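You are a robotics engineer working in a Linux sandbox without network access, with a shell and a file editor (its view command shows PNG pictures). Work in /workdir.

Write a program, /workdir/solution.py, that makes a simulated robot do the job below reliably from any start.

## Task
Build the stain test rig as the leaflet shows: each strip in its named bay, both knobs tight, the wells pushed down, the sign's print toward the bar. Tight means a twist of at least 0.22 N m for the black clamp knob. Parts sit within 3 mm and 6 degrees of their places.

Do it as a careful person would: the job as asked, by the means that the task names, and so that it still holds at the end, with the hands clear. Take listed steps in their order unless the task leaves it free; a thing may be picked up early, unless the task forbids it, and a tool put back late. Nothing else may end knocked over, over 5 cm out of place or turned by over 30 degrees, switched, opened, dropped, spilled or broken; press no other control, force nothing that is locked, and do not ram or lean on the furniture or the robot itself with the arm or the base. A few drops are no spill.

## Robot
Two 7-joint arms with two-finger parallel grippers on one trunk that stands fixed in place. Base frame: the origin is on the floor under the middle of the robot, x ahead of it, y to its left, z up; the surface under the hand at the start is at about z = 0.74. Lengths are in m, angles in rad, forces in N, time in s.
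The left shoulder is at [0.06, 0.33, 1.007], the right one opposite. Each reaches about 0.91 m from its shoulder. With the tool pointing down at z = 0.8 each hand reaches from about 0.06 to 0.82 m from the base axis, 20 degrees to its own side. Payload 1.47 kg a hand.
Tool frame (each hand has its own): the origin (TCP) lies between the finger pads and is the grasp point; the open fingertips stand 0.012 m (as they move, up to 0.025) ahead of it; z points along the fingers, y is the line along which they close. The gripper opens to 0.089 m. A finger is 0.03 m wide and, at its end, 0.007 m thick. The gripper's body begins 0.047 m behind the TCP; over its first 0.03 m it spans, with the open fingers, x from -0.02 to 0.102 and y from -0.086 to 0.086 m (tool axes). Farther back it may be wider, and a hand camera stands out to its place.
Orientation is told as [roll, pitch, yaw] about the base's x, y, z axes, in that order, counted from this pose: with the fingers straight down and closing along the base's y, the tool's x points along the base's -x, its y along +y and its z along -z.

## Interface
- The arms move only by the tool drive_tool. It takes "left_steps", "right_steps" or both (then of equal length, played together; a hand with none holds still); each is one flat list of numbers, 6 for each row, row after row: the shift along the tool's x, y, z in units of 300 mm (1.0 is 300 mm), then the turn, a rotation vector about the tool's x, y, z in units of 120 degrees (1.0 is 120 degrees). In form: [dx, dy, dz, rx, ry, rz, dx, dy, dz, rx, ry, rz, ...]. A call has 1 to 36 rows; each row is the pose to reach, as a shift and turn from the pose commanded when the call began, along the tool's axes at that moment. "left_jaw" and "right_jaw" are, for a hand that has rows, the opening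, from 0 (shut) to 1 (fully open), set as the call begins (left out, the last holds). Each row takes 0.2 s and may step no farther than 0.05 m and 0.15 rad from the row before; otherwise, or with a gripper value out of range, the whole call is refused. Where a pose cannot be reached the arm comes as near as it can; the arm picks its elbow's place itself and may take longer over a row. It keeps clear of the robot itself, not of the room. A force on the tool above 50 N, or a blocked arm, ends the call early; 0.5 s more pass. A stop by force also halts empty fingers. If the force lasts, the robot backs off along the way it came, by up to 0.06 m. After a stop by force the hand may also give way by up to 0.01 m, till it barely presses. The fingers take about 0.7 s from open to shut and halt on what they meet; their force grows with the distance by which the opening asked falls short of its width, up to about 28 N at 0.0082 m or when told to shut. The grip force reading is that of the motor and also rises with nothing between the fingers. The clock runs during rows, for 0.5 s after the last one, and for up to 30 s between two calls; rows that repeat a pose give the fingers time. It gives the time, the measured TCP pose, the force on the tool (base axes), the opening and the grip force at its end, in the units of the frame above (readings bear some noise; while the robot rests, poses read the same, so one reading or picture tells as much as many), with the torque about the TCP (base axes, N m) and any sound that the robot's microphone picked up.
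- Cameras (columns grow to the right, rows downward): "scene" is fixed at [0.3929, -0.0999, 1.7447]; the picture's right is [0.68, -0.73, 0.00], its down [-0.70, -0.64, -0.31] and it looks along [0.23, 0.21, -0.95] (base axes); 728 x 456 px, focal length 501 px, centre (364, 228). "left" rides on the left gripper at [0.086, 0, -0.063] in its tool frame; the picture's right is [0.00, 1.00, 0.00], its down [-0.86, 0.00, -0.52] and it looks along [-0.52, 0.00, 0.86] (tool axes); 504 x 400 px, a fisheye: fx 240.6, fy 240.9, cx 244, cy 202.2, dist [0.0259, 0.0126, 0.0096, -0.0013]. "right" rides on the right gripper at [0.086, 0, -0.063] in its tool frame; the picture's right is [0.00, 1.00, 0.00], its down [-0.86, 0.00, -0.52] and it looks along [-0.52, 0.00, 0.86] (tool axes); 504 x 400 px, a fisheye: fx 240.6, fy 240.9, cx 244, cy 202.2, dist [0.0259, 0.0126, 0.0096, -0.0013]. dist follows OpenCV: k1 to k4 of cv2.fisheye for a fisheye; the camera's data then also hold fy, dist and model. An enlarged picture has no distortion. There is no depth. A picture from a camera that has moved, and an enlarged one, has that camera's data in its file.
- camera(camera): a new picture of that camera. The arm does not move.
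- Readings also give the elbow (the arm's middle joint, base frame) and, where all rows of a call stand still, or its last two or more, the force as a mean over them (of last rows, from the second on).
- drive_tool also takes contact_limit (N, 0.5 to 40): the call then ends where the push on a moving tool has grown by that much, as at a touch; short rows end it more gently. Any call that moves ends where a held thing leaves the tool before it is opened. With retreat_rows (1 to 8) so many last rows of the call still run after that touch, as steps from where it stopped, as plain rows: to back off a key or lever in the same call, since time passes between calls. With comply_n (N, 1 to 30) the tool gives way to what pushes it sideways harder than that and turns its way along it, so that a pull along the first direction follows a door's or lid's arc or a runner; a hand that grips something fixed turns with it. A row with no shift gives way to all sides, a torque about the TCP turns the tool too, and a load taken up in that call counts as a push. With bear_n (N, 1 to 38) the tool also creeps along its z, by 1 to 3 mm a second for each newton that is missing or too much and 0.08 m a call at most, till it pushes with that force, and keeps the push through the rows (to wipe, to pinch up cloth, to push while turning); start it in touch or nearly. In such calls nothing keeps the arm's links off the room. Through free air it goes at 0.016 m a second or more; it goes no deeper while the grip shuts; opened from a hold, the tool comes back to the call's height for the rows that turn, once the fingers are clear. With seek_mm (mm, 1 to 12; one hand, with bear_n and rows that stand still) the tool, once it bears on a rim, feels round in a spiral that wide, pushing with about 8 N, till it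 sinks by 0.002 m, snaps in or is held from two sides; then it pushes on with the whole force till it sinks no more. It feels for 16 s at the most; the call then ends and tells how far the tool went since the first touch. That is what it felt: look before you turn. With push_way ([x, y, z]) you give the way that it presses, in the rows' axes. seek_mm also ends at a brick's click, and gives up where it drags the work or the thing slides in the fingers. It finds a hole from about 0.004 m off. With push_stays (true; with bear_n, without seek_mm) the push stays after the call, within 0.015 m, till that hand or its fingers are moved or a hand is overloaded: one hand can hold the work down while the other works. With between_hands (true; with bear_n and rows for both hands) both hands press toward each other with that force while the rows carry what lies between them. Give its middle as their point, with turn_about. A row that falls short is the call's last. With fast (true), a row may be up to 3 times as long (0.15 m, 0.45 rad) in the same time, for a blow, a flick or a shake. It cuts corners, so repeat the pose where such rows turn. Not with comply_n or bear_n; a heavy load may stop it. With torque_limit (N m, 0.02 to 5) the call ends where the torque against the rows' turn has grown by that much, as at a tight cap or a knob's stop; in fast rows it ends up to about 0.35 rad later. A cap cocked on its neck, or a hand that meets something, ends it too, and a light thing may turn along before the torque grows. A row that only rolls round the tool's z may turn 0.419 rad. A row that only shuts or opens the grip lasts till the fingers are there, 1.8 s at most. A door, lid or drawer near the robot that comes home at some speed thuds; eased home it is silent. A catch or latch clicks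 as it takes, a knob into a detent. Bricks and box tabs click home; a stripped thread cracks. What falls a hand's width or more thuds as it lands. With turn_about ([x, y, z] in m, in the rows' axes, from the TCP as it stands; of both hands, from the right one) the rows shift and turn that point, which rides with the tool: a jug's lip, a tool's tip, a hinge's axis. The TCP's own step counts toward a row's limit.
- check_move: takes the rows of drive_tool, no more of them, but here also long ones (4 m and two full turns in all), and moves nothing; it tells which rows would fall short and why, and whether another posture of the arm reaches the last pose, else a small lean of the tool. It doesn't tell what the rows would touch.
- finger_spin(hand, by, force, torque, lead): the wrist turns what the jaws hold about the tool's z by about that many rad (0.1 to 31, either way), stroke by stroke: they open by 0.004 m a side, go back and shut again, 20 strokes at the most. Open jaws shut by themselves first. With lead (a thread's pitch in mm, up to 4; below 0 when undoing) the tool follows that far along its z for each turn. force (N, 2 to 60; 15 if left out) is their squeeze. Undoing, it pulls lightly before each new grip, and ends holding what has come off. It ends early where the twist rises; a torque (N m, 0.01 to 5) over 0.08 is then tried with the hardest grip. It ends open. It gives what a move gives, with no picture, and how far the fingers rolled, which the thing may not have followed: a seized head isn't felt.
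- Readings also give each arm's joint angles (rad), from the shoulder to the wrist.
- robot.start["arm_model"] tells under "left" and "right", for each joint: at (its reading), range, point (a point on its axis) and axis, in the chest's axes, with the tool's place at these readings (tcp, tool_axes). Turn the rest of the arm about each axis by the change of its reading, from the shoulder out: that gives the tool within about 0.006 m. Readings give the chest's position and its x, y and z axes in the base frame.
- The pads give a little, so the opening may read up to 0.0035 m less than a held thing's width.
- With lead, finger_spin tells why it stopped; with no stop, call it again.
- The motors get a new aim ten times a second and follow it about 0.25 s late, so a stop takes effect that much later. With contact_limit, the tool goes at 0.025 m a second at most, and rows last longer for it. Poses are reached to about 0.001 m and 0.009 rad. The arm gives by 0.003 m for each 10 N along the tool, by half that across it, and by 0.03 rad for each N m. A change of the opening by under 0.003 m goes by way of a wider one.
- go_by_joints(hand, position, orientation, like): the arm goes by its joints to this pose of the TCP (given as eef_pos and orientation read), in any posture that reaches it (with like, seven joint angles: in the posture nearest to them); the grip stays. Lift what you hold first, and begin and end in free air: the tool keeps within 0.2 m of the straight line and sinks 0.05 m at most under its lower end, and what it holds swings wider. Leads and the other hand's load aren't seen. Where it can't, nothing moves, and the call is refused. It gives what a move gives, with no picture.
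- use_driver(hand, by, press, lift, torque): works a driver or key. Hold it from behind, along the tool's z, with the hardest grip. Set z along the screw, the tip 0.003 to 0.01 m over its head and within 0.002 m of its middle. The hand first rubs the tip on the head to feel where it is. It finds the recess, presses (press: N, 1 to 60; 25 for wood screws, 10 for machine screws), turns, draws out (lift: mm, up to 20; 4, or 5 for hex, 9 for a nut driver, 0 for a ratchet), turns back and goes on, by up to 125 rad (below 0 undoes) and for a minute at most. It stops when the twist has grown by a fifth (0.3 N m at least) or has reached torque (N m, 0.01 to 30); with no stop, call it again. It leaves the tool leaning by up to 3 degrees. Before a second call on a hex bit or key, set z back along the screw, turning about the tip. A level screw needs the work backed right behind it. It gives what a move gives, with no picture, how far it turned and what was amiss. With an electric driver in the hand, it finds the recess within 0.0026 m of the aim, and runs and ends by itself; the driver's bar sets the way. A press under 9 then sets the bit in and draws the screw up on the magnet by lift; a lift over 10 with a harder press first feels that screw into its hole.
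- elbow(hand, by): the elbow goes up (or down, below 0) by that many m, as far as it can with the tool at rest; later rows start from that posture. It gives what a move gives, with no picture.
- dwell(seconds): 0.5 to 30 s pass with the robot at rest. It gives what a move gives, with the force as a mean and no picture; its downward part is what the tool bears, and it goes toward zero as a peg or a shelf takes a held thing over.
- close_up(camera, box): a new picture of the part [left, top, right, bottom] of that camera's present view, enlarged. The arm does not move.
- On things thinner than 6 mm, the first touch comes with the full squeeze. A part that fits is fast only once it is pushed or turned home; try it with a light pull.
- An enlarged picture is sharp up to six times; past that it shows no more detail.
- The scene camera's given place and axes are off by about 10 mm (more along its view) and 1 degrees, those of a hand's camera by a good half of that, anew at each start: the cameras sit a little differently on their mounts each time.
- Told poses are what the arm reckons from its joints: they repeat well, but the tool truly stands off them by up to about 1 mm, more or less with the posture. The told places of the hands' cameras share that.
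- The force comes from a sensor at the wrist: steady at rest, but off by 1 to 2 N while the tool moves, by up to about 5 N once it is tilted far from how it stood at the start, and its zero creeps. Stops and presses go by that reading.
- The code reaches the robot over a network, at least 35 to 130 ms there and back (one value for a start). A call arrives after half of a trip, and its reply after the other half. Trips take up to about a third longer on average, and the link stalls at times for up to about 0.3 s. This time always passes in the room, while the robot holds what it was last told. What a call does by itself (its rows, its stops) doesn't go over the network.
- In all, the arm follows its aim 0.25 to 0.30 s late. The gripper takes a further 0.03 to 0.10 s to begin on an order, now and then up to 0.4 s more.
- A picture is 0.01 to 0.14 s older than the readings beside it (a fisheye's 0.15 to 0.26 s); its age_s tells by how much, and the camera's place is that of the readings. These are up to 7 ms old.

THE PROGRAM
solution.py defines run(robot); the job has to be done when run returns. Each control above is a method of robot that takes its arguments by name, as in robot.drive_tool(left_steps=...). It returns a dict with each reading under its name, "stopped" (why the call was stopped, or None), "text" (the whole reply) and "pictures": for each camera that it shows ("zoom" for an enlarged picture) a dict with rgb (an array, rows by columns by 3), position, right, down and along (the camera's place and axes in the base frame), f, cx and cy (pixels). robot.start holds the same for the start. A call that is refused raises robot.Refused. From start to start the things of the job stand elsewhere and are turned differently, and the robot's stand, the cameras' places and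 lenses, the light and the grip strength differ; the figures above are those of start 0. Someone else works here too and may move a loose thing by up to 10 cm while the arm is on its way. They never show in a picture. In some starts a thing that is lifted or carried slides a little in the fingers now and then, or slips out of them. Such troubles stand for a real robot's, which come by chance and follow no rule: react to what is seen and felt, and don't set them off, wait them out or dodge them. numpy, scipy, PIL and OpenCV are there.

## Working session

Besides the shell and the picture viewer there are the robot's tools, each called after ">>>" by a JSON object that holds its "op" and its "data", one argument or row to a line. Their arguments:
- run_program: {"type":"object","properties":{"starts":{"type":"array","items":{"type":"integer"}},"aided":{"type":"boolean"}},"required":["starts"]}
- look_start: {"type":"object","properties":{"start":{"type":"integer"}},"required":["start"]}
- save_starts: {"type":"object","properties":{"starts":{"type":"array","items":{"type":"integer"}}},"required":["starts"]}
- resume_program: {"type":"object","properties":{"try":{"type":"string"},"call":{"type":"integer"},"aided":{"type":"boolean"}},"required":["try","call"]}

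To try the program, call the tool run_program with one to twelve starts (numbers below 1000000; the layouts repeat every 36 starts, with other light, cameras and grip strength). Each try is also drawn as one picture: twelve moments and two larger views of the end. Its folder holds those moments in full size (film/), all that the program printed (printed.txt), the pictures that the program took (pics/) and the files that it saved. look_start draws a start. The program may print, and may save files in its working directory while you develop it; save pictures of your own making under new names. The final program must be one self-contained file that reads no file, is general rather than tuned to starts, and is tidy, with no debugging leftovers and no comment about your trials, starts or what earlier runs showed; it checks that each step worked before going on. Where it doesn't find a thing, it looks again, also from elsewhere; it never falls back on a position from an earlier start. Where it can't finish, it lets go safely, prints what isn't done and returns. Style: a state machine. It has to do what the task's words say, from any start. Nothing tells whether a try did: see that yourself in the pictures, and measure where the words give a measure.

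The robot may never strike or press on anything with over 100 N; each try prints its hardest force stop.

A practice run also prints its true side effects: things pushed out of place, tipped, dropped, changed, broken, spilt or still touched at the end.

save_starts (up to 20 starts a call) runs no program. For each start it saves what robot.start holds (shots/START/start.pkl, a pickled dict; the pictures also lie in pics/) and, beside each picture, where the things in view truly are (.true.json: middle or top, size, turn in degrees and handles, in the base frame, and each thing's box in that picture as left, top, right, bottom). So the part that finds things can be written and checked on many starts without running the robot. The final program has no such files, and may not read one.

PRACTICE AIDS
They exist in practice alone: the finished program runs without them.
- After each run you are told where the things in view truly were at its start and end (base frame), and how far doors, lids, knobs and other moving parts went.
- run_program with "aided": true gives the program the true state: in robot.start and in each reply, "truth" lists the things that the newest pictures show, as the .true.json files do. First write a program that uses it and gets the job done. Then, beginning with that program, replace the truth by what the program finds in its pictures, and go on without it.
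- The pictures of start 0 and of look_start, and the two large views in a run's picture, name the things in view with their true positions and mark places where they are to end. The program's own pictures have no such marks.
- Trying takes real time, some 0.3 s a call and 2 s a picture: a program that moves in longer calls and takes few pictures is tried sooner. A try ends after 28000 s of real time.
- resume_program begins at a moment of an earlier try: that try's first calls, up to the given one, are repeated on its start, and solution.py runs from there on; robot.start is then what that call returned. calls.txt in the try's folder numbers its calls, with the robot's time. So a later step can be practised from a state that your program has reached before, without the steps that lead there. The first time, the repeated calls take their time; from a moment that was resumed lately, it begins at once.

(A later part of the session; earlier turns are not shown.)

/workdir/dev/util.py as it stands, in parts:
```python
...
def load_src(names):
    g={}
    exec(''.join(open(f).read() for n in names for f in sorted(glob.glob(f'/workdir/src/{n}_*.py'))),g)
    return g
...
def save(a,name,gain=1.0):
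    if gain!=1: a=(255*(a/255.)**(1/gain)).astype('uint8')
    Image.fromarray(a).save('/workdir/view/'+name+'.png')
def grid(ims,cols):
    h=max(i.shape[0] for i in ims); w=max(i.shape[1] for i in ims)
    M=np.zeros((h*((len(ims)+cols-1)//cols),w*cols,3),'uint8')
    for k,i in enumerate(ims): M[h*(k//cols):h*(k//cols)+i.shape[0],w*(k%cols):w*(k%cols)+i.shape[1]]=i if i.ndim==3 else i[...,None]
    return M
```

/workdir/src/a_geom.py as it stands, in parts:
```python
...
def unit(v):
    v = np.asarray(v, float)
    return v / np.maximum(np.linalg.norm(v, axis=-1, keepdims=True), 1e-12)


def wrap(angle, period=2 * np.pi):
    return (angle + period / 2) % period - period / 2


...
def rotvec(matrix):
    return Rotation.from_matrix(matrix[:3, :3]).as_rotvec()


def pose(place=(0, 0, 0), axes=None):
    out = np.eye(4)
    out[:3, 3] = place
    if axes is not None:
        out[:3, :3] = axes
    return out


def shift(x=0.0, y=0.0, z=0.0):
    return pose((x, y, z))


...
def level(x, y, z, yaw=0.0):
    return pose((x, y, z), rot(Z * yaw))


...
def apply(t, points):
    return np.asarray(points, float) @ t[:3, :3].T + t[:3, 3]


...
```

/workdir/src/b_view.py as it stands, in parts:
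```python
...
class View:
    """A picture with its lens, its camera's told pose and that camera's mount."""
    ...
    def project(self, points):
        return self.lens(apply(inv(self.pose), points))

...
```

View /workdir/view/a.png

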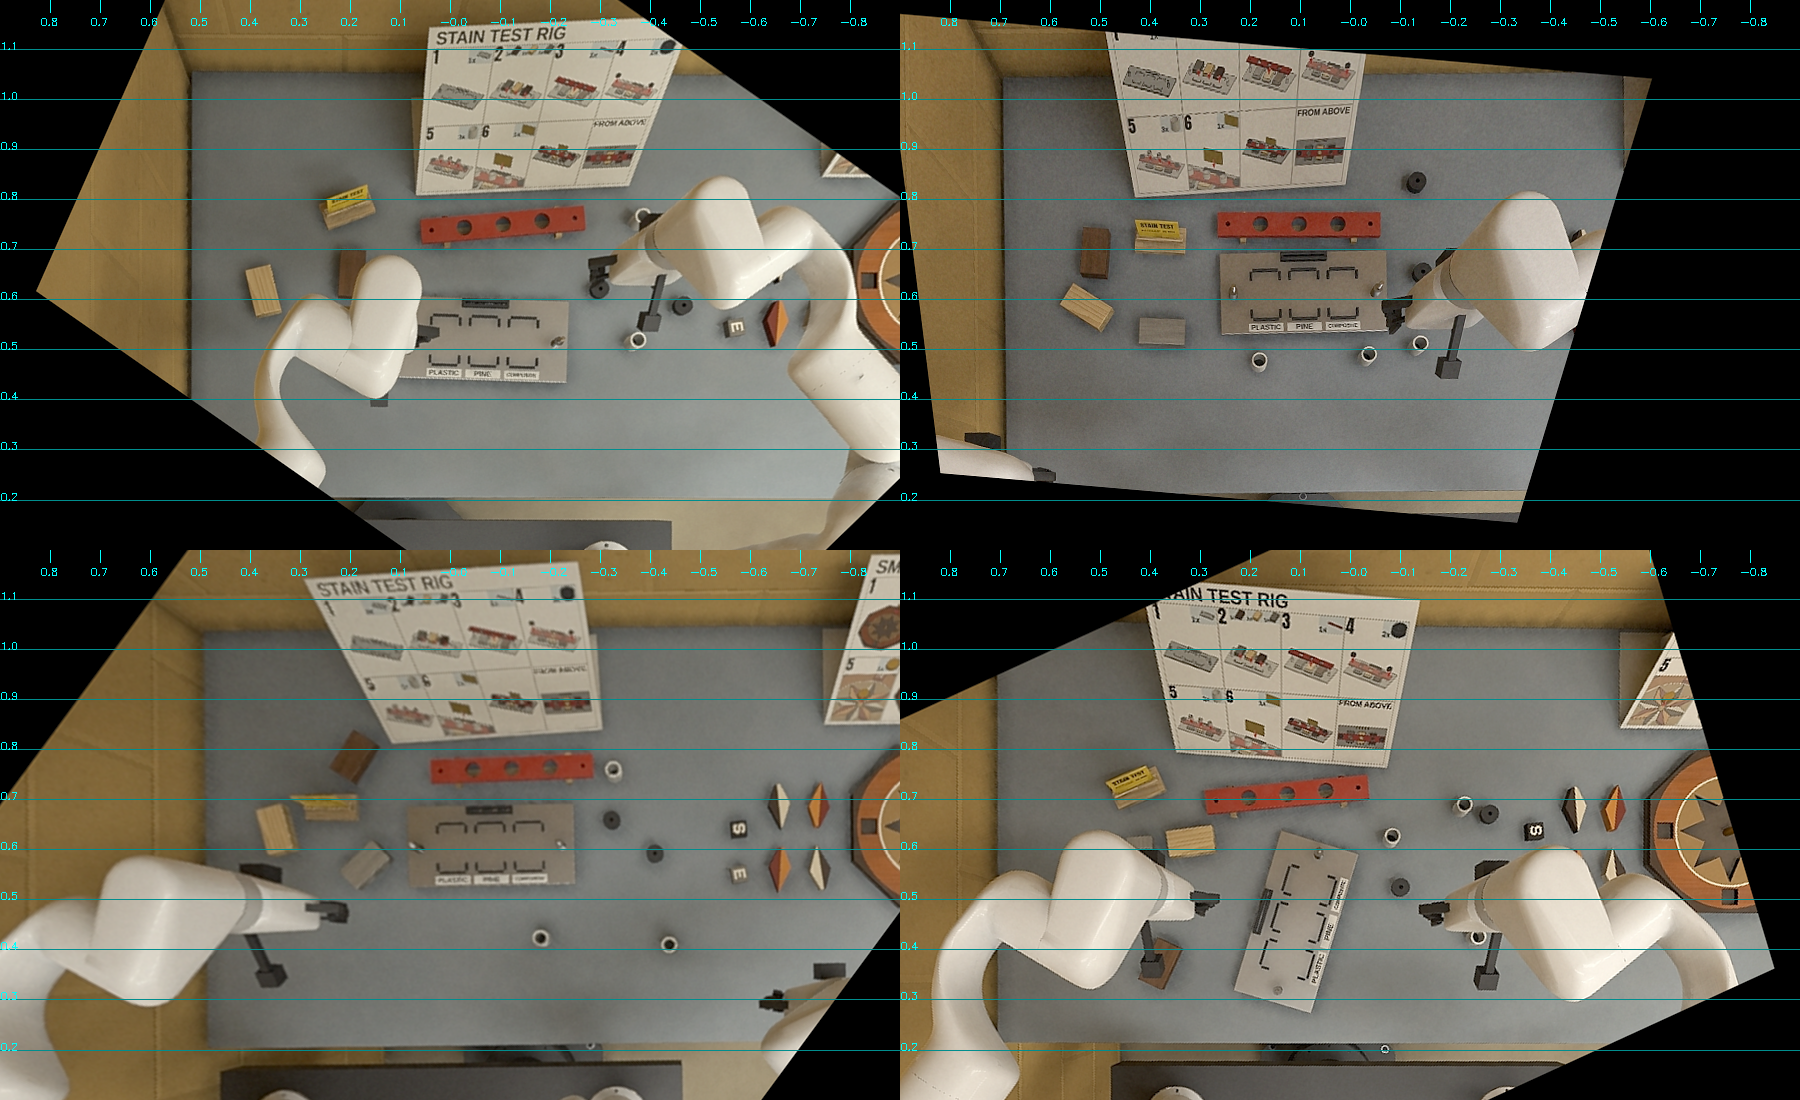

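```bash
cd /workdir; cat > dev/kin0.py <<'E'
class Chain:
    def __init__(self, model, chest):
        self.at=np.array(model['at']); self.range=np.array(model['range'])
        self.points=apply(chest,model['point']); self.axes=unit(model['axis'])@chest[:3,:3].T
        u,_,vt=np.linalg.svd(np.array(model['tool_axes']).T)
        self.tool=chest@pose(model['tcp'],u@vt)
    def forward(self,q):
        t=np.eye(4); pts=[];axs=[]
        for p,a,d in zip(self.points,self.axes,q-self.at):
            pts.append(apply(t,p)); axs.append(t[:3,:3]@a)
            r=rot(a*d); t=t@pose(p-r@p,r)
        return t@self.tool,np.array(pts),np.array(axs)
    def solve(self,goal,q,n=60):
        q=np.array(q,float)
        for _ in range(n):
            t,p,a=self.forward(q)
            e=np.r_[goal[:3,3]-t[:3,3],0.3*rotvec(goal[:3,:3]@t[:3,:3].T)]
            J=np.vstack([np.cross(a,t[:3,3]-p).T,0.3*a.T])
            J=np.vstack([J,0.02*np.eye(7)[2]]); e=np.r_[e,-0.02*q[2]]
            d=np.linalg.solve(J.T@J+1e-4*np.eye(7),J.T@e)
            q=np.clip(q+d/max(1,abs(d).max()/0.4),*self.range.T)
        return q,np.linalg.norm(e[:6])
E
python3 - <<'E'
import sys; sys.path.insert(0,'/workdir/dev')
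from util import *
globals().update(load_src('ab')); exec(open('dev/kin0.py').read())
for s in range(36):
    d=pickle.load(open(f'shots/{s}/start.pkl','rb'))
    print(s,np.round(d['left_eef_pos'],2),np.round(d['left_joint angles'],1),np.round(d['left_elbow'],2),np.round(d['right_eef_pos'],2),np.round(d['right_joint angles'],1))
d=pickle.load(open(f'shots/0/start.pkl','rb'))
for h in('left','right'):
    c=Chain(d['arm_model'][h],pose(d['chest position'],np.array(d['chest axes']).T))
    t,p,a=c.forward(np.zeros(7)); print(t,p,a,sep='\n')
E
```

```text
0 [0.42 0.33 1.07] [-1.  -0.6  0.7  2.1  0.4  1.5  2.8] [0.02 0.21 1.27] [ 0.45 -0.09  0.98] [ 0.4 -0.   0.1  2.   0.   1.1 -2.6]
1 [0.42 0.2  1.02] [ 1.5 -0.6 -0.9  2.2 -0.5  1.4 -2.4] [0.08 0.48 1.27] [ 0.45 -0.12  0.98] [ 0.5 -0.1 -0.   2.1  0.   1.1 -2.6]
2 [0.44 0.14 1.06] [ 0.8 -0.2 -0.3  2.  -0.1  1.4 -2.6] [0.07 0.35 1.3 ] [ 0.56 -0.27  0.99] [ 2.  -0.7 -1.5  1.8 -0.7  1.4 -2.5]
3 [0.46 0.08 1.04] [ 0.5 -0.   0.1  1.9  0.   1.3 -2.6] [0.09 0.31 1.3 ] [ 0.56 -0.32  1.02] [ 1.9 -0.6 -1.5  1.8 -0.6  1.4 -2.7]
4 [0.42 0.19 1.03] [ 0.7 -0.3 -0.3  2.2 -0.1  1.3 -2.7] [0.04 0.37 1.3 ] [ 0.43 -0.18  1.04] [ 1.4 -0.5 -0.8  2.1 -0.4  1.4 -2.4]
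5 [0.22 0.57 0.99] [-1.1 -0.6  0.1  2.5  0.1  1.2  2.1] [0.01 0.21 1.27] [ 0.46 -0.06  0.99] [ 0.5  0.   0.1  1.9 -0.   1.2 -2.5]
6 [0.47 0.22 1.03] [ 1.3 -0.3 -0.9  2.  -0.3  1.3 -2.7] [0.08 0.4  1.3 ] [ 0.43 -0.17  1.02] [ 1.4 -0.4 -0.9  2.1 -0.3  1.3 -2.4]
7 [0.54 0.24 0.98] [ 0.   0.1  0.2  1.9 -0.   1.2 -2.9] [0.13 0.32 1.3 ] [ 0.41 -0.21  1.03] [ 1.4 -0.6 -0.8  2.2 -0.4  1.4 -2.4]
8 [0.44 0.13 1.06] [ 0.9 -0.2 -0.4  1.9 -0.1  1.3 -2.6] [0.08 0.34 1.3 ] [ 0.56 -0.27  1.  ] [ 2.  -0.6 -1.5  1.8 -0.6  1.4 -2.6]
9 [0.42 0.18 1.01] [ 0.7 -0.3 -0.3  2.2 -0.1  1.2 -2.7] [0.04 0.36 1.3 ] [ 0.37 -0.11  1.07] [ 0.8 -0.3 -0.2  2.1 -0.1  1.4 -2.5]
10 [0.45 0.11 1.02] [ 0.5 -0.1  0.   2.   0.   1.2 -2.6] [0.08 0.32 1.3 ] [ 0.31 -0.64  1.04] [-0.8 -0.3 -0.   2.1 -0.   1.3  2.3]
11 [0.4  0.23 1.04] [ 0.6 -0.4 -0.3  2.2 -0.1  1.3 -2.7] [0.01 0.39 1.3 ] [ 0.42 -0.18  1.05] [ 1.4 -0.5 -0.9  2.1 -0.4  1.4 -2.4]
12 [0.4  0.23 1.07] [ 0.6 -0.4 -0.3  2.2 -0.1  1.4 -2.7] [0.01 0.39 1.3 ] [ 0.44 -0.14  1.02] [ 1.5 -0.3 -0.9  2.1 -0.2  1.3 -2.5]
13 [0.43 0.25 1.01] [ 1.3 -0.6 -0.9  2.2 -0.5  1.3 -2.5] [0.07 0.47 1.27] [ 0.44 -0.16  1.06] [ 1.5 -0.4 -0.9  2.  -0.3  1.4 -2.4]
14 [0.38 0.09 1.07] [ 0.7 -0.3 -0.   2.  -0.   1.4 -2.5] [0.04 0.34 1.3 ] [ 0.41 -0.21  1.09] [ 1.4 -0.6 -0.8  2.  -0.4  1.5 -2.4]
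15 [0.38 0.08 1.06] [ 0.7 -0.2 -0.   2.  -0.   1.4 -2.5] [0.05 0.34 1.3 ] [ 0.47 -0.25  1.02] [ 1.5 -0.6 -1.1  2.1 -0.5  1.4 -2.5]
16 [0.45 0.28 1.01] [ 1.3 -0.6 -0.9  2.2 -0.5  1.3 -2.6] [0.07 0.47 1.27] [ 0.43 -0.16  1.03] [ 1.4 -0.4 -0.9  2.1 -0.3  1.3 -2.4]
17 [0.43 0.31 1.  ] [ 1.3 -0.7 -1.   2.3 -0.6  1.4 -2.6] [0.05 0.5  1.25] [ 0.38 -0.1   1.06] [ 0.9 -0.3 -0.2  2.1 -0.1  1.4 -2.5]
18 [0.38 0.27 1.07] [ 0.6 -0.6 -0.3  2.2 -0.2  1.5 -2.8] [-0.03  0.4   1.28] [ 0.44 -0.14  0.99] [ 1.3 -0.2 -0.8  2.2 -0.2  1.2 -2.5]
19 [0.38 0.11 1.08] [ 1.1 -0.4 -0.4  2.  -0.1  1.4 -2.4] [0.05 0.39 1.3 ] [ 0.4  -0.23  1.09] [ 1.4 -0.6 -0.8  2.1 -0.4  1.6 -2.4]
20 [0.43 0.17 1.01] [ 0.7 -0.3 -0.3  2.2 -0.1  1.2 -2.7] [0.05 0.36 1.3 ] [ 0.41 -0.22  1.03] [ 1.4 -0.6 -0.8  2.2 -0.4  1.4 -2.4]
21 [0.46 0.27 0.98] [ 1.5 -0.6 -1.1  2.2 -0.5  1.3 -2.5] [0.09 0.48 1.26] [ 0.45 -0.2   1.  ] [ 1.6 -0.5 -1.1  2.1 -0.5  1.3 -2.4]
22 [0.42 0.19 1.04] [ 0.6 -0.3 -0.2  2.1 -0.1  1.3 -2.7] [0.03 0.37 1.3 ] [ 0.43 -0.17  1.04] [ 1.4 -0.4 -0.9  2.1 -0.3  1.4 -2.4]
23 [0.42 0.2  1.04] [ 0.7 -0.4 -0.3  2.2 -0.1  1.3 -2.7] [0.02 0.38 1.3 ] [ 0.4  -0.23  1.07] [ 1.3 -0.6 -0.8  2.1 -0.4  1.5 -2.4]
24 [0.48 0.23 0.99] [ 0.8 -0.2 -0.6  2.1 -0.1  1.2 -2.8] [0.08 0.36 1.3 ] [ 0.41 -0.22  1.05] [ 1.4 -0.6 -0.8  2.2 -0.4  1.5 -2.4]
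25 [0.44 0.14 1.02] [ 0.7 -0.2 -0.2  2.1 -0.   1.2 -2.6] [0.06 0.34 1.3 ] [ 0.44 -0.13  1.01] [ 0.9 -0.2 -0.4  2.1 -0.1  1.2 -2.6]
26 [0.45 0.09 1.04] [ 0.5 -0.1  0.   1.9  0.   1.3 -2.6] [0.09 0.31 1.3 ] [ 0.41 -0.2   1.03] [ 1.4 -0.6 -0.8  2.2 -0.4  1.4 -2.4]
27 [0.44 0.15 1.01] [ 0.7 -0.2 -0.2  2.1 -0.   1.2 -2.7] [0.06 0.34 1.3 ] [ 0.43 -0.16  1.01] [ 1.4 -0.4 -0.9  2.1 -0.3  1.3 -2.5]
28 [0.55 0.22 0.99] [ 2.1 -0.6 -1.6  1.8 -0.6  1.3 -2.5] [0.19 0.44 1.25] [ 0.42 -0.2   1.06] [ 1.4 -0.6 -0.8  2.1 -0.4  1.4 -2.4]
29 [0.49 0.29 1.02] [ 1.3 -0.4 -1.1  2.  -0.3  1.3 -2.8] [0.08 0.42 1.29] [ 0.38 -0.11  1.07] [ 0.8 -0.3 -0.2  2.1 -0.1  1.4 -2.5]
30 [0.43 0.17 1.04] [ 0.7 -0.3 -0.3  2.1 -0.1  1.3 -2.7] [0.04 0.36 1.3 ] [ 0.43 -0.18  1.03] [ 1.4 -0.5 -0.9  2.1 -0.4  1.3 -2.4]
31 [0.44 0.14 1.04] [ 0.7 -0.2 -0.2  2.  -0.   1.3 -2.6] [0.06 0.34 1.3 ] [ 0.49 -0.22  1.  ] [ 1.8 -0.6 -1.3  2.  -0.6  1.4 -2.4]
32 [0.38 0.08 1.08] [ 0.7 -0.2 -0.1  2.  -0.   1.4 -2.5] [0.05 0.35 1.3 ] [ 0.59 -0.31  1.01] [ 2.1 -0.8 -1.6  1.7 -0.8  1.5 -2.6]
33 [0.42 0.2  1.08] [ 0.7 -0.4 -0.3  2.1 -0.1  1.4 -2.7] [0.03 0.37 1.3 ] [ 0.43 -0.17  1.02] [ 1.4 -0.4 -0.9  2.1 -0.3  1.3 -2.4]
34 [0.46 0.08 0.99] [ 0.5 -0.   0.1  2.   0.   1.2 -2.6] [0.1 0.3 1.3] [ 0.38 -0.27  1.07] [ 1.2 -0.8 -0.7  2.2 -0.5  1.6 -2.4]
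35 [0.44 0.14 1.06] [ 0.7 -0.2 -0.3  2.  -0.1  1.3 -2.6] [0.06 0.34 1.3 ] [ 0.35 -0.61  1.03] [-0.9 -0.3  0.1  2.1  0.   1.3  2.3]
[[-1.      0.0005  0.0001 -0.0411]
 [-0.0005 -1.     -0.      0.33  ]
 [ 0.0001 -0.      1.      1.8891]
 [ 0.      0.      0.      1.    ]]
[[ 0.0599  0.33    1.0069]
 [ 0.0599  0.33    1.0069]
 [ 0.0599  0.3301  1.2999]
 [ 0.1124  0.33    1.2999]
 [ 0.0349  0.33    1.6424]
 [ 0.0349  0.33    1.6424]
 [-0.0411  0.33    1.7393]]
[[ 0.      0.     -1.    ]
 [-0.0005  1.      0.    ]
 [-0.     -0.     -1.    ]
 [-0.0004  1.     -0.    ]
 [ 0.      0.     -1.    ]
 [-0.0005  1.      0.    ]
 [-0.0001  0.     -1.    ]]
[[-1.      0.0002  0.0001 -0.0409]
 [-0.0002 -1.     -0.     -0.3301]
 [ 0.0001 -0.      1.      1.8892]
 [ 0.      0.      0.      1.    ]]
[[ 0.0601 -0.33    1.0069]
 [ 0.0601 -0.33    1.0069]
 [ 0.0601 -0.33    1.2999]
 [ 0.1127 -0.33    1.2999]
 [ 0.0352 -0.33    1.6424]
 [ 0.0352 -0.33    1.6424]
 [-0.0409 -0.3301  1.7394]]
[[ 0.      0.      1.    ]
 [-0.0004  1.      0.    ]
 [-0.      0.0001  1.    ]
 [-0.0004  1.      0.    ]
 [ 0.     -0.0001  1.    ]
 [-0.0003  1.      0.0001]
 [ 0.0001 -0.      1.    ]]
```

```bash
cd /workdir; cat > dev/arm0.py <<'E'
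import pickle
TABLE=0.74
SHOULDER={'left':np.array([0.06,0.33,1.007]),'right':np.array([0.06,-0.33,1.007])}
UPPER,FORE,FORE_KINK,WRIST_OUT,WRIST_BACK=0.2977,0.3512,0.2225,0.076,0.2468
def posture(side,p,z):
    s=SHOULDER[side]; fore=unit((p-s)*[1,1,0])
    for _ in range(4):
        out=unit(fore-z*(fore@z))
        w=p-WRIST_BACK*z-WRIST_OUT*out-s
        d=np.linalg.norm(w)
        dip=np.arccos(np.clip((FORE**2+d*d-UPPER**2)/(2*FORE*d),-1,1))+FORE_KINK-np.arcsin(w[2]/d)
        fore=unit(w*[1,1,0])*np.cos(dip)-Z*np.sin(dip)
    return d,out
def roll_of(side,T):
    d,out=posture(side,T[:3,3],T[:3,2])
    return np.arctan2(np.cross(out,T[:3,0])@T[:3,2],out@T[:3,0])
def tool_at(side,p,z,roll):
    p=np.asarray(p,float); z=unit(z)
    x=rot(z*roll)@posture(side,p,z)[1]
    return pose(p,np.column_stack([x,np.cross(z,x),z]))
def down(p,yaw,tilt=0):
    """tool x (camera side) points along yaw; tilt>0 leans the fingers toward the camera side"""
    return pose(p,rot(Z*(yaw+np.pi))@TOOL_DOWN@rot(Y*tilt))
class Bot:
    def __init__(s,robot):
        s.robot=robot; s.r=dict(robot.start); s.log=[]; s.truth=robot.start.get('truth')
    def call(s,name,**kw):
        r=getattr(s.robot,name)(**kw)
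        s.r.update(r)
        if r.get('truth'): s.truth=r['truth']
        if r['stopped']: print('  STOP',r['stopped'])
        return r
    def T(s,h): return pose(s.r[h+'_eef_pos'],Rotation.from_euler('xyz',s.r[h+'_orientation']).as_matrix()@TOOL_DOWN)
    def rows(s,h,rel,jaw=None,**kw):
        st=[float(x) for t in rel for x in np.r_[t[:3,3]/0.3,rotvec(t)/(120*DEG)]]
        if jaw is not None: kw[h+'_jaw']=float(np.clip(jaw/0.089,0,1))
        return s.call('drive_tool',**{h+'_steps':st},**kw)
    def move(s,h,G,jaw=None,step=0.04,still=0,**kw):
        A=s.T(h); r0,r1=roll_of(h,A),roll_of(h,G)
        j7=s.r[h+'_joint angles'][6]*(-1 if h=='left' else 1)
        r0=j7+wrap(r0-j7)
        n=int(max(np.linalg.norm(G[:3,3]-A[:3,3])/step,0))+1
        while True:
            P=[A]+[tool_at(h,A[:3,3]+(G[:3,3]-A[:3,3])*f,A[:3,2]+(G[:3,2]-A[:3,2])*f,r0+(r1-r0)*f) for f in np.arange(1,n+1)/n]
            if max(np.linalg.norm(rotvec(inv(a)@b)) for a,b in zip(P,P[1:]))<0.135: break
            n+=1
        P=P[1:]
        while P:
            A=s.T(h); part,P=P[:20],P[20:]
            if not P: part+=[part[-1]]*still
            r=s.rows(h,[inv(A)@t for t in part],jaw,**kw)
            if r['stopped']: break
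        return r
    def show(s,h,tag='',G=None):
        T=s.T(h); e=''
        if G is not None: e='err mm %s mrad %s'%(np.round((T[:3,3]-G[:3,3])*1e3,1),np.round(rotvec(T@inv(G))*1e3,0))
        print(tag,'t',s.r['clock'],'p',np.round(T[:3,3],4),e,'F',s.r[h+'_wrist_force'],'M',s.r[h+'_wrist_torque'],'w',s.r[h+'_grip_width'],s.r[h+'_grip_force'])
    def extra(s,r):
        print('   ',[l for l in r['text'].split('\n') if not l.startswith(('left_','right_','chest','clock'))])
    def snap(s,h,pts=None,tag=''):
        if pts is None: p=s.call('camera',camera=h)['pictures'][h]
        else:
            v=s.nominal(h); uv=v.project(pts); lo=np.clip(uv.min(0)-12,0,v.size-20); hi=np.clip(uv.max(0)+12,20,v.size)
            p=s.call('close_up',camera=h,box=[int(x) for x in np.r_[lo,hi]])['pictures']['zoom']
        s.log.append(dict(tag=tag,hand=h,pic=p,tool=s.T(h),width=s.r[h+'_grip_width'],truth=s.truth,q=s.r[h+'_joint angles']))
        return View(p)
    def nominal(s,h):
        T=s.T(h)@pose([0.086,0,-0.063],np.array([[0,1,0],[-.856,0,-.517],[-.517,0,.856]]).T)
        return View(dict(rgb=np.zeros((400,504,3),'uint8'),f=240.6,fy=240.9,cx=244,cy=202.2,dist=[0.0259,0.0126,0.0096,-0.0013],model='fisheye',position=T[:3,3],right=T[:3,0],down=T[:3,1],along=T[:3,2]))
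    def true(s,name):
        return [level(*t['centre'],t['yaw']*DEG) for t in s.truth if name in t['name']]
    def dump(s): pickle.dump(s.log,open('log.pkl','wb'))
def corners(T,sx,sy,sz): return apply(T,np.array(list(itertools.product((-sx/2,0,sx/2),(-sy/2,0,sy/2),(-sz/2,sz/2)))))
E
cat > dev/x1.py <<'E'
def run(robot):
    b=Bot(robot)
    B=b.true('rig base')[0]; B[2,3]=0.752
    def go(h,G,tag=''):
        r=b.move(h,G,still=2); b.show(h,tag,G); print('     q',b.r[h+'_joint angles'],'roll %.2f'%roll_of(h,G),'d %.3f'%posture(h,G[:3,3],G[:3,2])[0],'elbow',b.r[h+'_elbow'])
    go('left',tool_at('left',[0.42,0.33,1.0],-Z,1.57))
    h='right'
    for roll in (-2.6,-1.57,-0.5,0.5,1.57,2.6):
        G=tool_at(h,B[:3,3]+Z*0.13,-Z,roll); G[:3,3]-=0.04*G[:3,0]
        go(h,G)
        b.snap(h,tag='base')
        b.snap(h,corners(B,.22,.16,.01),'base')
    for roll in (1.1,-0.47,-2.0):
      for off in ((0,0.04),(0.14,0),(-0.14,0),(0,-0.04)):
        C=B@shift(*off); G=tool_at(h,C[:3,3]+Z*0.085,-Z,roll)
        if off[1]: G[:3,3]-=0.05*G[:3,0]
        go(h,G)
        b.snap(h,corners(C@shift(z=0.02),.09,.08,.02) if off[1] else corners(C@shift(z=0.03),.03,.03,.06),'slot' if off[1] else 'stud')
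    # fingers
    go(h,tool_at(h,[0.36,-0.25,0.9],-Z,-1.57))
    for w in (0.089,0.07,0.05,0.03,0.015,0):
        b.rows(h,[np.eye(4)]*3,jaw=w); b.show(h,'jaw %.3f'%w)
        b.snap(h,corners(b.T(h),.04,w+.03,.05),'finger')
    go(h,tool_at(h,[0.40,-0.45,1.0],-Z,-1.57))
    b.call('camera',camera='scene')
    h='left'
    for roll in (2.9,2.5,0,-2.5,-2.9):
        go(h,tool_at(h,[0.45,0.25,0.9],-Z,roll))
    for x in (0.6,0.7,0.74,0.76,0.77,0.78):
        go(h,tool_at(h,[x,0.33,0.86],-Z,-1))
    b.dump()
E
cat src/a_*.py src/b_*.py dev/arm0.py dev/x1.py > solution.py
```

```text
(no output)
```

>>> {"op": "run_program", "data": {
  "starts": [2],
  "aided": true
}}

```text
start 2: the program ran to its end; ended at 88 s after 69 calls; force stops 0; side effects: none; picture: runs/004_start2/film.png
truly, at the start (base frame, m): test rig base middle [0.518, -0.085, 0.773], turned -92.0 degrees; plastic test strip middle [0.467, 0.178, 0.752], turned 139.0 degrees; pine test strip middle [0.609, 0.345, 0.752], turned -76.0 degrees; composite test strip middle [0.643, 0.173, 0.752], turned -94.0 degrees; red clamp bar middle [0.74, -0.121, 0.757], turned -85.0 degrees; white stain well middle [0.752, -0.388, 0.758], turned -113.0 degrees; white stain well middle [0.697, -0.435, 0.758], turned 95.0 degrees; white stain well middle [0.513, -0.38, 0.758], turned -48.0 degrees; yellow test sign middle [0.776, 0.183, 0.782], turned -69.0 degrees; black clamp knob middle [0.585, -0.475, 0.751], turned -138.0 degrees; black clamp knob middle [0.616, -0.311, 0.751], turned 32.0 degrees; pine bar rest middle [0.74, -0.121, 0.746], turned -85.0 degrees; leaflet middle [0.909, -0.158, 0.873], turned -87.0 degrees; east letter tile middle [0.543, -0.58, 0.75], turned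 -170.0 degrees; south letter tile middle [0.633, -0.58, 0.75], turned 5.0 degrees
truly, at the end (base frame, m): test rig base middle [0.518, -0.085, 0.773], turned -92.0 degrees; plastic test strip middle [0.467, 0.178, 0.752], turned 139.0 degrees; pine test strip middle [0.609, 0.345, 0.752], turned -76.0 degrees; composite test strip middle [0.643, 0.173, 0.752], turned -94.0 degrees; red clamp bar middle [0.74, -0.121, 0.757], turned -85.0 degrees; white stain well middle [0.752, -0.388, 0.758], turned -113.0 degrees; white stain well middle [0.697, -0.435, 0.758], turned 95.0 degrees; white stain well middle [0.513, -0.38, 0.758], turned -48.0 degrees; yellow test sign middle [0.776, 0.183, 0.782], turned -69.0 degrees; black clamp knob middle [0.585, -0.475, 0.751], turned -138.0 degrees; black clamp knob middle [0.616, -0.311, 0.751], turned 32.0 degrees; pine card stand middle [0.775, 0.182, 0.752], turned -69.0 degrees; east letter tile middle [0.543, -0.58, 0.75], turned -170.0 degrees; orange compass point middle [0.551, -0.66, 0.75], turned 86.0 degrees; south letter tile middle [0.633, -0.58, 0.75], turned 5.0 degrees; cream compass point middle [0.556, -0.739, 0.75], turned -82.0 degrees
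M [0.05, 0.0, -0.01] w 0.0888 0.0
     q [0.59, -0.162, -0.379, 2.409, -0.082, 0.885, -2.831] roll 2.90 d 0.351 elbow [0.071, 0.3459, 1.304]
 t 65.8 p [0.4501 0.25   0.8999] err mm [ 0.1  0.  -0.1] mrad [-3.  1. -4.] F [0.1, 0.0, 0.3] M [0.0, 0.01, -0.01] w 0.0888 0.1
     q [0.553, -0.159, -0.346, 2.409, -0.065, 0.883, -2.454] roll 2.50 d 0.351 elbow [0.0721, 0.3439, 1.304]
 t 70.6 p [0.4497 0.2495 0.8998] err mm [-0.3 -0.5 -0.2] mrad [ 1. -2. -1.] F [-0.1, -0.1, 0.1] M [0.01, -0.01, -0.01] w 0.0888 0.0
     q [0.33, -0.152, -0.124, 2.412, -0.026, 0.88, 0.021] roll 0.00 d 0.351 elbow [0.0689, 0.334, 1.305]
 t 75.4 p [0.4499 0.2506 0.9001] err mm [-0.1  0.6  0.1] mrad [-5.  2.  1.] F [-0.1, -0.2, 0.0] M [0.03, -0.02, 0.0] w 0.0888 0.0
     q [0.12, -0.15, 0.077, 2.407, 0.021, 0.885, 2.482] roll -2.50 d 0.351 elbow [0.0681, 0.3251, 1.305]
 t 77.1 p [0.4506 0.2498 0.9001] err mm [ 0.6 -0.2  0.1] mrad [ 1. -3. -2.] F [-0.1, -0.1, 0.1] M [0.02, -0.02, 0.0] w 0.0888 0.1
     q [0.087, -0.148, 0.113, 2.407, 0.021, 0.88, 2.882] roll -2.90 d 0.351 elbow [0.068, 0.3232, 1.3041]
 t 80.7 p [0.5989 0.3306 0.8596] err mm [-1.1  0.6 -0.4] mrad [-1.  4.  2.] F [-0.1, -0.1, 0.1] M [0.03, -0.02, -0.01] w 0.0888 0.0
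     q [-0.021, 0.353, 0.023, 1.906, -0.009, 0.89, 1.005] roll -1.00 d 0.475 elbow [0.2101, 0.332, 1.2641]
 t 82.3 p [0.6998 0.3299 0.8601] err mm [-0.2 -0.1  0.1] mrad [7. 2. 2.] F [0.0, -0.1, 0.0] M [0.03, -0.01, -0.01] w 0.0888 0.0
     q [-0.007, 0.684, 0.012, 1.381, -0.016, 1.079, 1.012] roll -1.00 d 0.573 elbow [0.286, 0.3312, 1.2009]
 t 83.7 p [0.7403 0.33   0.8602] err mm [0.3 0.  0.2] mrad [-5. -3.  2.] F [0.0, -0.2, 0.4] M [0.03, 0.0, -0.01] w 0.0888 0.0
     q [-0.01, 0.86, 0.014, 1.08, -0.005, 1.199, 1.004] roll -1.00 d 0.612 elbow [0.3162, 0.3321, 1.1581]
 t 85.0 p [0.76   0.3303 0.8599] err mm [ 0.   0.3 -0.1] mrad [-1.  4. -7.] F [-0.1, 0.0, 0.1] M [0.0, -0.01, -0.01] w 0.0888 0.1
     q [-0.005, 0.991, 0.012, 0.848, -0.009, 1.306, 0.997] roll -1.00 d 0.632 elbow [0.3338, 0.3309, 1.123]
 t 86.2 p [0.7703 0.3295 0.8592] err mm [ 0.3 -0.5 -0.8] mrad [ 5. -1.  4.] F [0.0, -0.1, 0.2] M [0.01, 0.0, -0.01] w 0.0888 0.2
     q [0.0, 1.079, 0.007, 0.695, -0.012, 1.368, 1.009] roll -1.00 d 0.642 elbow [0.3431, 0.3298, 1.0989]
 t 87.5 p [0.7779 0.33   0.8603] err mm [-2.1  0.   0.3] mrad [-6. -4.  4.] F [0.2, 0.0, 0.2] M [0.01, 0.02, -0.01] w 0.0888 0.1
     q [-0.003, 1.222, 0.007, 0.433, 0.0, 1.484, 1.002] roll -1.00 d 0.652 elbow [0.353, 0.3311, 1.0581]
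```

```bash
cd /workdir; cat $(ls -d runs/* | tail -1)/printed.txt
```

```text
  STOP stopped in row 10 (left hand): the arm was blocked (forearm on something outside); the commanded pose is now the measured one
 t 3.2 p [0.4286 0.251  1.0224] err mm [  8.6 -79.   22.4] mrad [  -2.    6. -665.] F [-0.1, 0.1, 0.0] M [-0.03, -0.01, -0.01] w 0.0888 0.1
     q [0.485, -0.347, -0.237, 2.218, -0.082, 1.269, -1.948] roll 1.57 d 0.372 elbow [0.02, 0.3649, 1.3001]
 t 5.4 p [ 0.5577 -0.0864  0.8816] err mm [-0.2  0.6 -0.4] mrad [0. 3. 3.] F [-0.2, 0.1, -0.3] M [-0.03, -0.04, 0.0] w 0.0888 0.0
     q [2.613, -0.82, -1.868, 1.761, -0.836, 1.227, -2.114] roll -2.64 d 0.493 elbow [0.2789, -0.4, 1.1959]
 t 8.2 p [ 0.5372 -0.1205  0.8826] err mm [ 0.4 -0.2  0.6] mrad [-2. -3. -4.] F [0.0, 0.1, -0.1] M [-0.02, 0.01, -0.01] w 0.0888 0.1
     q [2.52, -0.583, -1.948, 1.934, -0.63, 1.061, -1.211] roll -1.65 d 0.461 elbow [0.2331, -0.3941, 1.2409]
 t 10.9 p [ 0.4957 -0.1189  0.8819] err mm [-0.4 -0.4 -0.1] mrad [-3. -1.  3.] F [0.2, 0.4, -0.2] M [-0.06, 0.02, 0.0] w 0.0888 0.1
     q [2.531, -0.332, -2.014, 2.101, -0.379, 0.929, -0.267] roll -0.54 d 0.426 elbow [0.1831, -0.358, 1.2771]
 t 13.6 p [ 0.4783 -0.0844  0.882 ] err mm [0.3 0.2 0. ] mrad [ 2. -0. -2.] F [0.2, 0.1, -0.3] M [-0.03, 0.02, 0.0] w 0.0888 0.0
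     q [2.721, -0.274, -2.143, 2.107, -0.29, 0.904, 0.752] roll 0.54 d 0.426 elbow [0.175, -0.3329, 1.2812]
 t 16.4 p [ 0.4986 -0.0496  0.882 ] err mm [-0.5  0.1  0. ] mrad [ 3.  1. -2.] F [0.0, 0.2, -0.1] M [-0.02, -0.02, 0.0] w 0.0888 0.0
     q [2.784, -0.466, -2.108, 1.946, -0.473, 0.997, 1.977] roll 1.65 d 0.461 elbow [0.2221, -0.342, 1.257]
 t 19.1 p [ 0.539  -0.051   0.8819] err mm [ 0.5 -0.3 -0.1] mrad [-3.  1.  4.] F [0.1, 0.3, -0.2] M [-0.04, 0.01, 0.0] w 0.0888 0.0
     q [2.941, -0.518, -2.286, 1.798, -0.454, 1.037, 2.934] roll 2.64 d 0.493 elbow [0.2389, -0.3261, 1.2441]
 t 22.4 p [ 0.5183 -0.0557  0.8369] err mm [ 0.3  0.6 -0.1] mrad [ 4. -0. -1.] F [0.1, 0.3, -0.1] M [-0.06, 0.03, 0.0] w 0.0888 0.0
     q [2.716, -0.719, -2.016, 1.908, -0.766, 1.025, 1.689] roll 1.18 d 0.464 elbow [0.2708, -0.3732, 1.213]
 t 24.5 p [ 0.512  -0.2251  0.8373] err mm [-1.1 -0.2  0.3] mrad [-6. -1.  4.] F [0.4, -0.1, 0.0] M [0.02, 0.04, 0.0] w 0.0888 0.1
     q [2.171, -0.518, -1.88, 2.199, -0.661, 0.888, 1.574] roll 1.10 d 0.397 elbow [0.191, -0.433, 1.254]
 t 27.1 p [0.5252 0.0551 0.8387] err mm [2.3 0.2 1.7] mrad [ 3.  1. -7.] F [0.3, 0.3, -0.1] M [-0.04, 0.04, 0.0] w 0.0888 0.1
     q [3.065, -0.916, -2.065, 1.564, -0.852, 1.187, 1.585] roll 1.10 d 0.532 elbow [0.311, -0.303, 1.166]
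 t 29.0 p [ 0.4354 -0.0568  0.836 ] err mm [-0.5 -0.1 -1. ] mrad [2. 3. 4.] F [0.0, 0.7, -0.1] M [-0.1, 0.0, 0.0] w 0.0888 0.0
     q [2.524, -0.628, -1.81, 2.185, -0.771, 0.951, 1.74] roll 1.20 d 0.396 elbow [0.2381, -0.394, 1.2369]
 t 32.5 p [ 0.528  -0.127   0.8383] err mm [ 0.1 -0.7  1.3] mrad [ 1. -4. -5.] F [0.2, 0.1, -0.1] M [0.0, 0.03, -0.01] w 0.0888 0.1
     q [2.402, -0.934, -1.752, 1.981, -1.021, 1.189, 0.152] roll -0.51 d 0.441 elbow [0.273, -0.455, 1.1739]
 t 34.2 p [ 0.5129 -0.2248  0.8366] err mm [-0.2  0.1 -0.4] mrad [ 1. -2.  6.] F [0.2, 0.4, -0.1] M [-0.06, 0.03, 0.0] w 0.0888 0.0
     q [2.068, -0.887, -1.674, 2.157, -1.011, 1.14, 0.218] roll -0.47 d 0.397 elbow [0.2159, -0.5081, 1.188]
 t 36.6 p [0.5242 0.0549 0.8369] err mm [ 1.3 -0.  -0.1] mrad [-4.  4. -7.] F [0.5, 0.1, 0.2] M [-0.02, 0.07, -0.01] w 0.0888 0.0
     q [2.998, -1.066, -1.887, 1.543, -1.037, 1.314, 0.089] roll -0.47 d 0.532 elbow [0.329, -0.3181, 1.1341]
 t 38.7 p [ 0.4522 -0.1259  0.8359] err mm [ 1.1 -0.2 -1.1] mrad [ 1. -2.  7.] F [0.0, -0.1, 0.2] M [0.0, 0.0, -0.01] w 0.0888 0.1
     q [2.236, -0.904, -1.609, 2.241, -1.038, 1.15, 0.197] roll -0.52 d 0.373 elbow [0.2442, -0.4801, 1.1872]
 t 42.0 p [ 0.5964 -0.1188  0.8372] err mm [-0.2 -0.7  0.2] mrad [ 1.  2. -6.] F [0.0, 0.2, -0.1] M [-0.03, 0.0, -0.01] w 0.0888 0.1
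     q [2.557, -1.175, -1.716, 1.667, -1.183, 1.401, -1.429] roll -2.08 d 0.507 elbow [0.3159, -0.4379, 1.113]
 t 43.9 p [ 0.5132 -0.2252  0.8366] err mm [ 0.1 -0.3 -0.4] mrad [-5. -1.  7.] F [0.2, 0.4, -0.1] M [-0.07, 0.02, 0.0] w 0.0888 0.1
     q [2.061, -1.105, -1.576, 2.136, -1.176, 1.328, -1.229] roll -2.00 d 0.397 elbow [0.23, -0.5361, 1.1381]
 t 46.5 p [0.5232 0.0553 0.8383] err mm [0.3 0.4 1.3] mrad [ 6.  1. -3.] F [0.2, 0.5, 0.2] M [-0.07, 0.02, 0.0] w 0.0888 0.1
     q [2.958, -1.183, -1.752, 1.545, -1.171, 1.408, -1.4] roll -2.00 d 0.532 elbow [0.3401, -0.3289, 1.109]
 t 48.6 p [ 0.5196 -0.1124  0.8376] err mm [ 0.6 -0.2  0.6] mrad [-0. -4.  2.] F [0.0, 0.4, 0.1] M [-0.05, -0.01, 0.01] w 0.0888 0.1
     q [2.407, -1.119, -1.639, 1.969, -1.173, 1.342, -1.36] roll -2.09 d 0.439 elbow [0.2919, -0.4689, 1.1322]
 t 50.9 p [ 0.3599 -0.2502  0.8996] err mm [-0.1 -0.2 -0.4] mrad [-4.  1. -0.] F [0.2, 0.4, -0.4] M [-0.07, 0.03, 0.0] w 0.0888 0.1
     q [1.546, -1.138, -1.094, 2.599, -0.953, 1.431, -0.768] roll -1.57 d 0.273 elbow [0.1, -0.5869, 1.1519]
jaw 0.089 t 52.0 p [ 0.3601 -0.2501  0.8998]  F [0.1, 0.2, -0.2] M [-0.03, 0.01, 0.01] w 0.0888 0.0
jaw 0.070 t 53.5 p [ 0.36   -0.2501  0.8997]  F [0.3, 0.4, -0.1] M [-0.06, 0.04, 0.0] w 0.07 0.1
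jaw 0.050 t 55.0 p [ 0.36   -0.2501  0.8997]  F [0.4, 0.3, -0.3] M [-0.04, 0.05, 0.0] w 0.05 0.0
jaw 0.030 t 56.5 p [ 0.36   -0.2501  0.8997]  F [0.2, 0.2, -0.3] M [-0.03, 0.02, 0.0] w 0.03 0.0
jaw 0.015 t 57.9 p [ 0.36   -0.2501  0.8997]  F [0.3, 0.3, 0.3] M [-0.05, 0.05, 0.0] w 0.0148 0.1
jaw 0.000 t 59.4 p [ 0.36   -0.2501  0.8997]  F [-0.1, 0.2, 0.0] M [-0.03, -0.01, 0.0] w 0.0 22.9
 t 61.7 p [ 0.3998 -0.4502  0.9998] err mm [-0.2 -0.2 -0.2] mrad [ 4.  2. -0.] F [0.1, 0.2, -0.1] M [-0.04, 0.0, -0.01] w 0.0 22.6
     q [1.203, -1.152, -1.0, 2.241, -0.883, 1.705, -0.754] roll -1.57 d 0.372 elbow [0.0087, -0.5851, 1.1521]
 t 64.1 p [0.45   0.2503 0.9002] err mm [0.  0.3 0.2] mrad [ 4. -2.  4.] F [0.0, -0.3, 0.1] M [0.05, 0.0, -0.01] w 0.0888 0.0
     q [0.59, -0.162, -0.379, 2.409, -0.082, 0.885, -2.831] roll 2.90 d 0.351 elbow [0.071, 0.3459, 1.304]
 t 65.8 p [0.4501 0.25   0.8999] err mm [ 0.1  0.  -0.1] mrad [-3.  1. -4.] F [0.1, 0.0, 0.3] M [0.0, 0.01, -0.01] w 0.0888 0.1
     q [0.553, -0.159, -0.346, 2.409, -0.065, 0.883, -2.454] roll 2.50 d 0.351 elbow [0.0721, 0.3439, 1.304]
 t 70.6 p [0.4497 0.2495 0.8998] err mm [-0.3 -0.5 -0.2] mrad [ 1. -2. -1.] F [-0.1, -0.1, 0.1] M [0.01, -0.01, -0.01] w 0.0888 0.0
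     q [0.33, -0.152, -0.124, 2.412, -0.026, 0.88, 0.021] roll 0.00 d 0.351 elbow [0.0689, 0.334, 1.305]
 t 75.4 p [0.4499 0.2506 0.9001] err mm [-0.1  0.6  0.1] mrad [-5.  2.  1.] F [-0.1, -0.2, 0.0] M [0.03, -0.02, 0.0] w 0.0888 0.0
     q [0.12, -0.15, 0.077, 2.407, 0.021, 0.885, 2.482] roll -2.50 d 0.351 elbow [0.0681, 0.3251, 1.305]
 t 77.1 p [0.4506 0.2498 0.9001] err mm [ 0.6 -0.2  0.1] mrad [ 1. -3. -2.] F [-0.1, -0.1, 0.1] M [0.02, -0.02, 0.0] w 0.0888 0.1
     q [0.087, -0.148, 0.113, 2.407, 0.021, 0.88, 2.882] roll -2.90 d 0.351 elbow [0.068, 0.3232, 1.3041]
 t 80.7 p [0.5989 0.3306 0.8596] err mm [-1.1  0.6 -0.4] mrad [-1.  4.  2.] F [-0.1, -0.1, 0.1] M [0.03, -0.02, -0.01] w 0.0888 0.0
     q [-0.021, 0.353, 0.023, 1.906, -0.009, 0.89, 1.005] roll -1.00 d 0.475 elbow [0.2101, 0.332, 1.2641]
 t 82.3 p [0.6998 0.3299 0.8601] err mm [-0.2 -0.1  0.1] mrad [7. 2. 2.] F [0.0, -0.1, 0.0] M [0.03, -0.01, -0.01] w 0.0888 0.0
     q [-0.007, 0.684, 0.012, 1.381, -0.016, 1.079, 1.012] roll -1.00 d 0.573 elbow [0.286, 0.3312, 1.2009]
 t 83.7 p [0.7403 0.33   0.8602] err mm [0.3 0.  0.2] mrad [-5. -3.  2.] F [0.0, -0.2, 0.4] M [0.03, 0.0, -0.01] w 0.0888 0.0
     q [-0.01, 0.86, 0.014, 1.08, -0.005, 1.199, 1.004] roll -1.00 d 0.612 elbow [0.3162, 0.3321, 1.1581]
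 t 85.0 p [0.76   0.3303 0.8599] err mm [ 0.   0.3 -0.1] mrad [-1.  4. -7.] F [-0.1, 0.0, 0.1] M [0.0, -0.01, -0.01] w 0.0888 0.1
     q [-0.005, 0.991, 0.012, 0.848, -0.009, 1.306, 0.997] roll -1.00 d 0.632 elbow [0.3338, 0.3309, 1.123]
 t 86.2 p [0.7703 0.3295 0.8592] err mm [ 0.3 -0.5 -0.8] mrad [ 5. -1.  4.] F [0.0, -0.1, 0.2] M [0.01, 0.0, -0.01] w 0.0888 0.2
     q [0.0, 1.079, 0.007, 0.695, -0.012, 1.368, 1.009] roll -1.00 d 0.642 elbow [0.3431, 0.3298, 1.0989]
 t 87.5 p [0.7779 0.33   0.8603] err mm [-2.1  0.   0.3] mrad [-6. -4.  4.] F [0.2, 0.0, 0.2] M [0.01, 0.02, -0.01] w 0.0888 0.1
     q [-0.003, 1.222, 0.007, 0.433, 0.0, 1.484, 1.002] roll -1.00 d 0.652 elbow [0.353, 0.3311, 1.0581]
```

```bash
cd /workdir; python3 - <<'E'
import sys; sys.path.insert(0,'/workdir/dev')
from util import *
L=pickle.load(open('runs/004_start2/log.pkl','rb'))
print([(i,l['tag']) for i,l in enumerate(L)])
save(cv2.resize(grid([L[i]['pic']['rgb'] for i in (0,1,5,12,13,15,16,17,20,22,24,26,27,28,29)],5),None,fx=.75,fy=.75,interpolation=cv2.INTER_AREA),'a',1.2)
E
```

```text
[(0, 'base'), (1, 'base'), (2, 'base'), (3, 'base'), (4, 'base'), (5, 'base'), (6, 'base'), (7, 'base'), (8, 'base'), (9, 'base'), (10, 'base'), (11, 'base'), (12, 'slot'), (13, 'stud'), (14, 'stud'), (15, 'slot'), (16, 'slot'), (17, 'stud'), (18, 'stud'), (19, 'slot'), (20, 'slot'), (21, 'stud'), (22, 'stud'), (23, 'slot'), (24, 'finger'), (25, 'finger'), (26, 'finger'), (27, 'finger'), (28, 'finger'), (29, 'finger')]
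```

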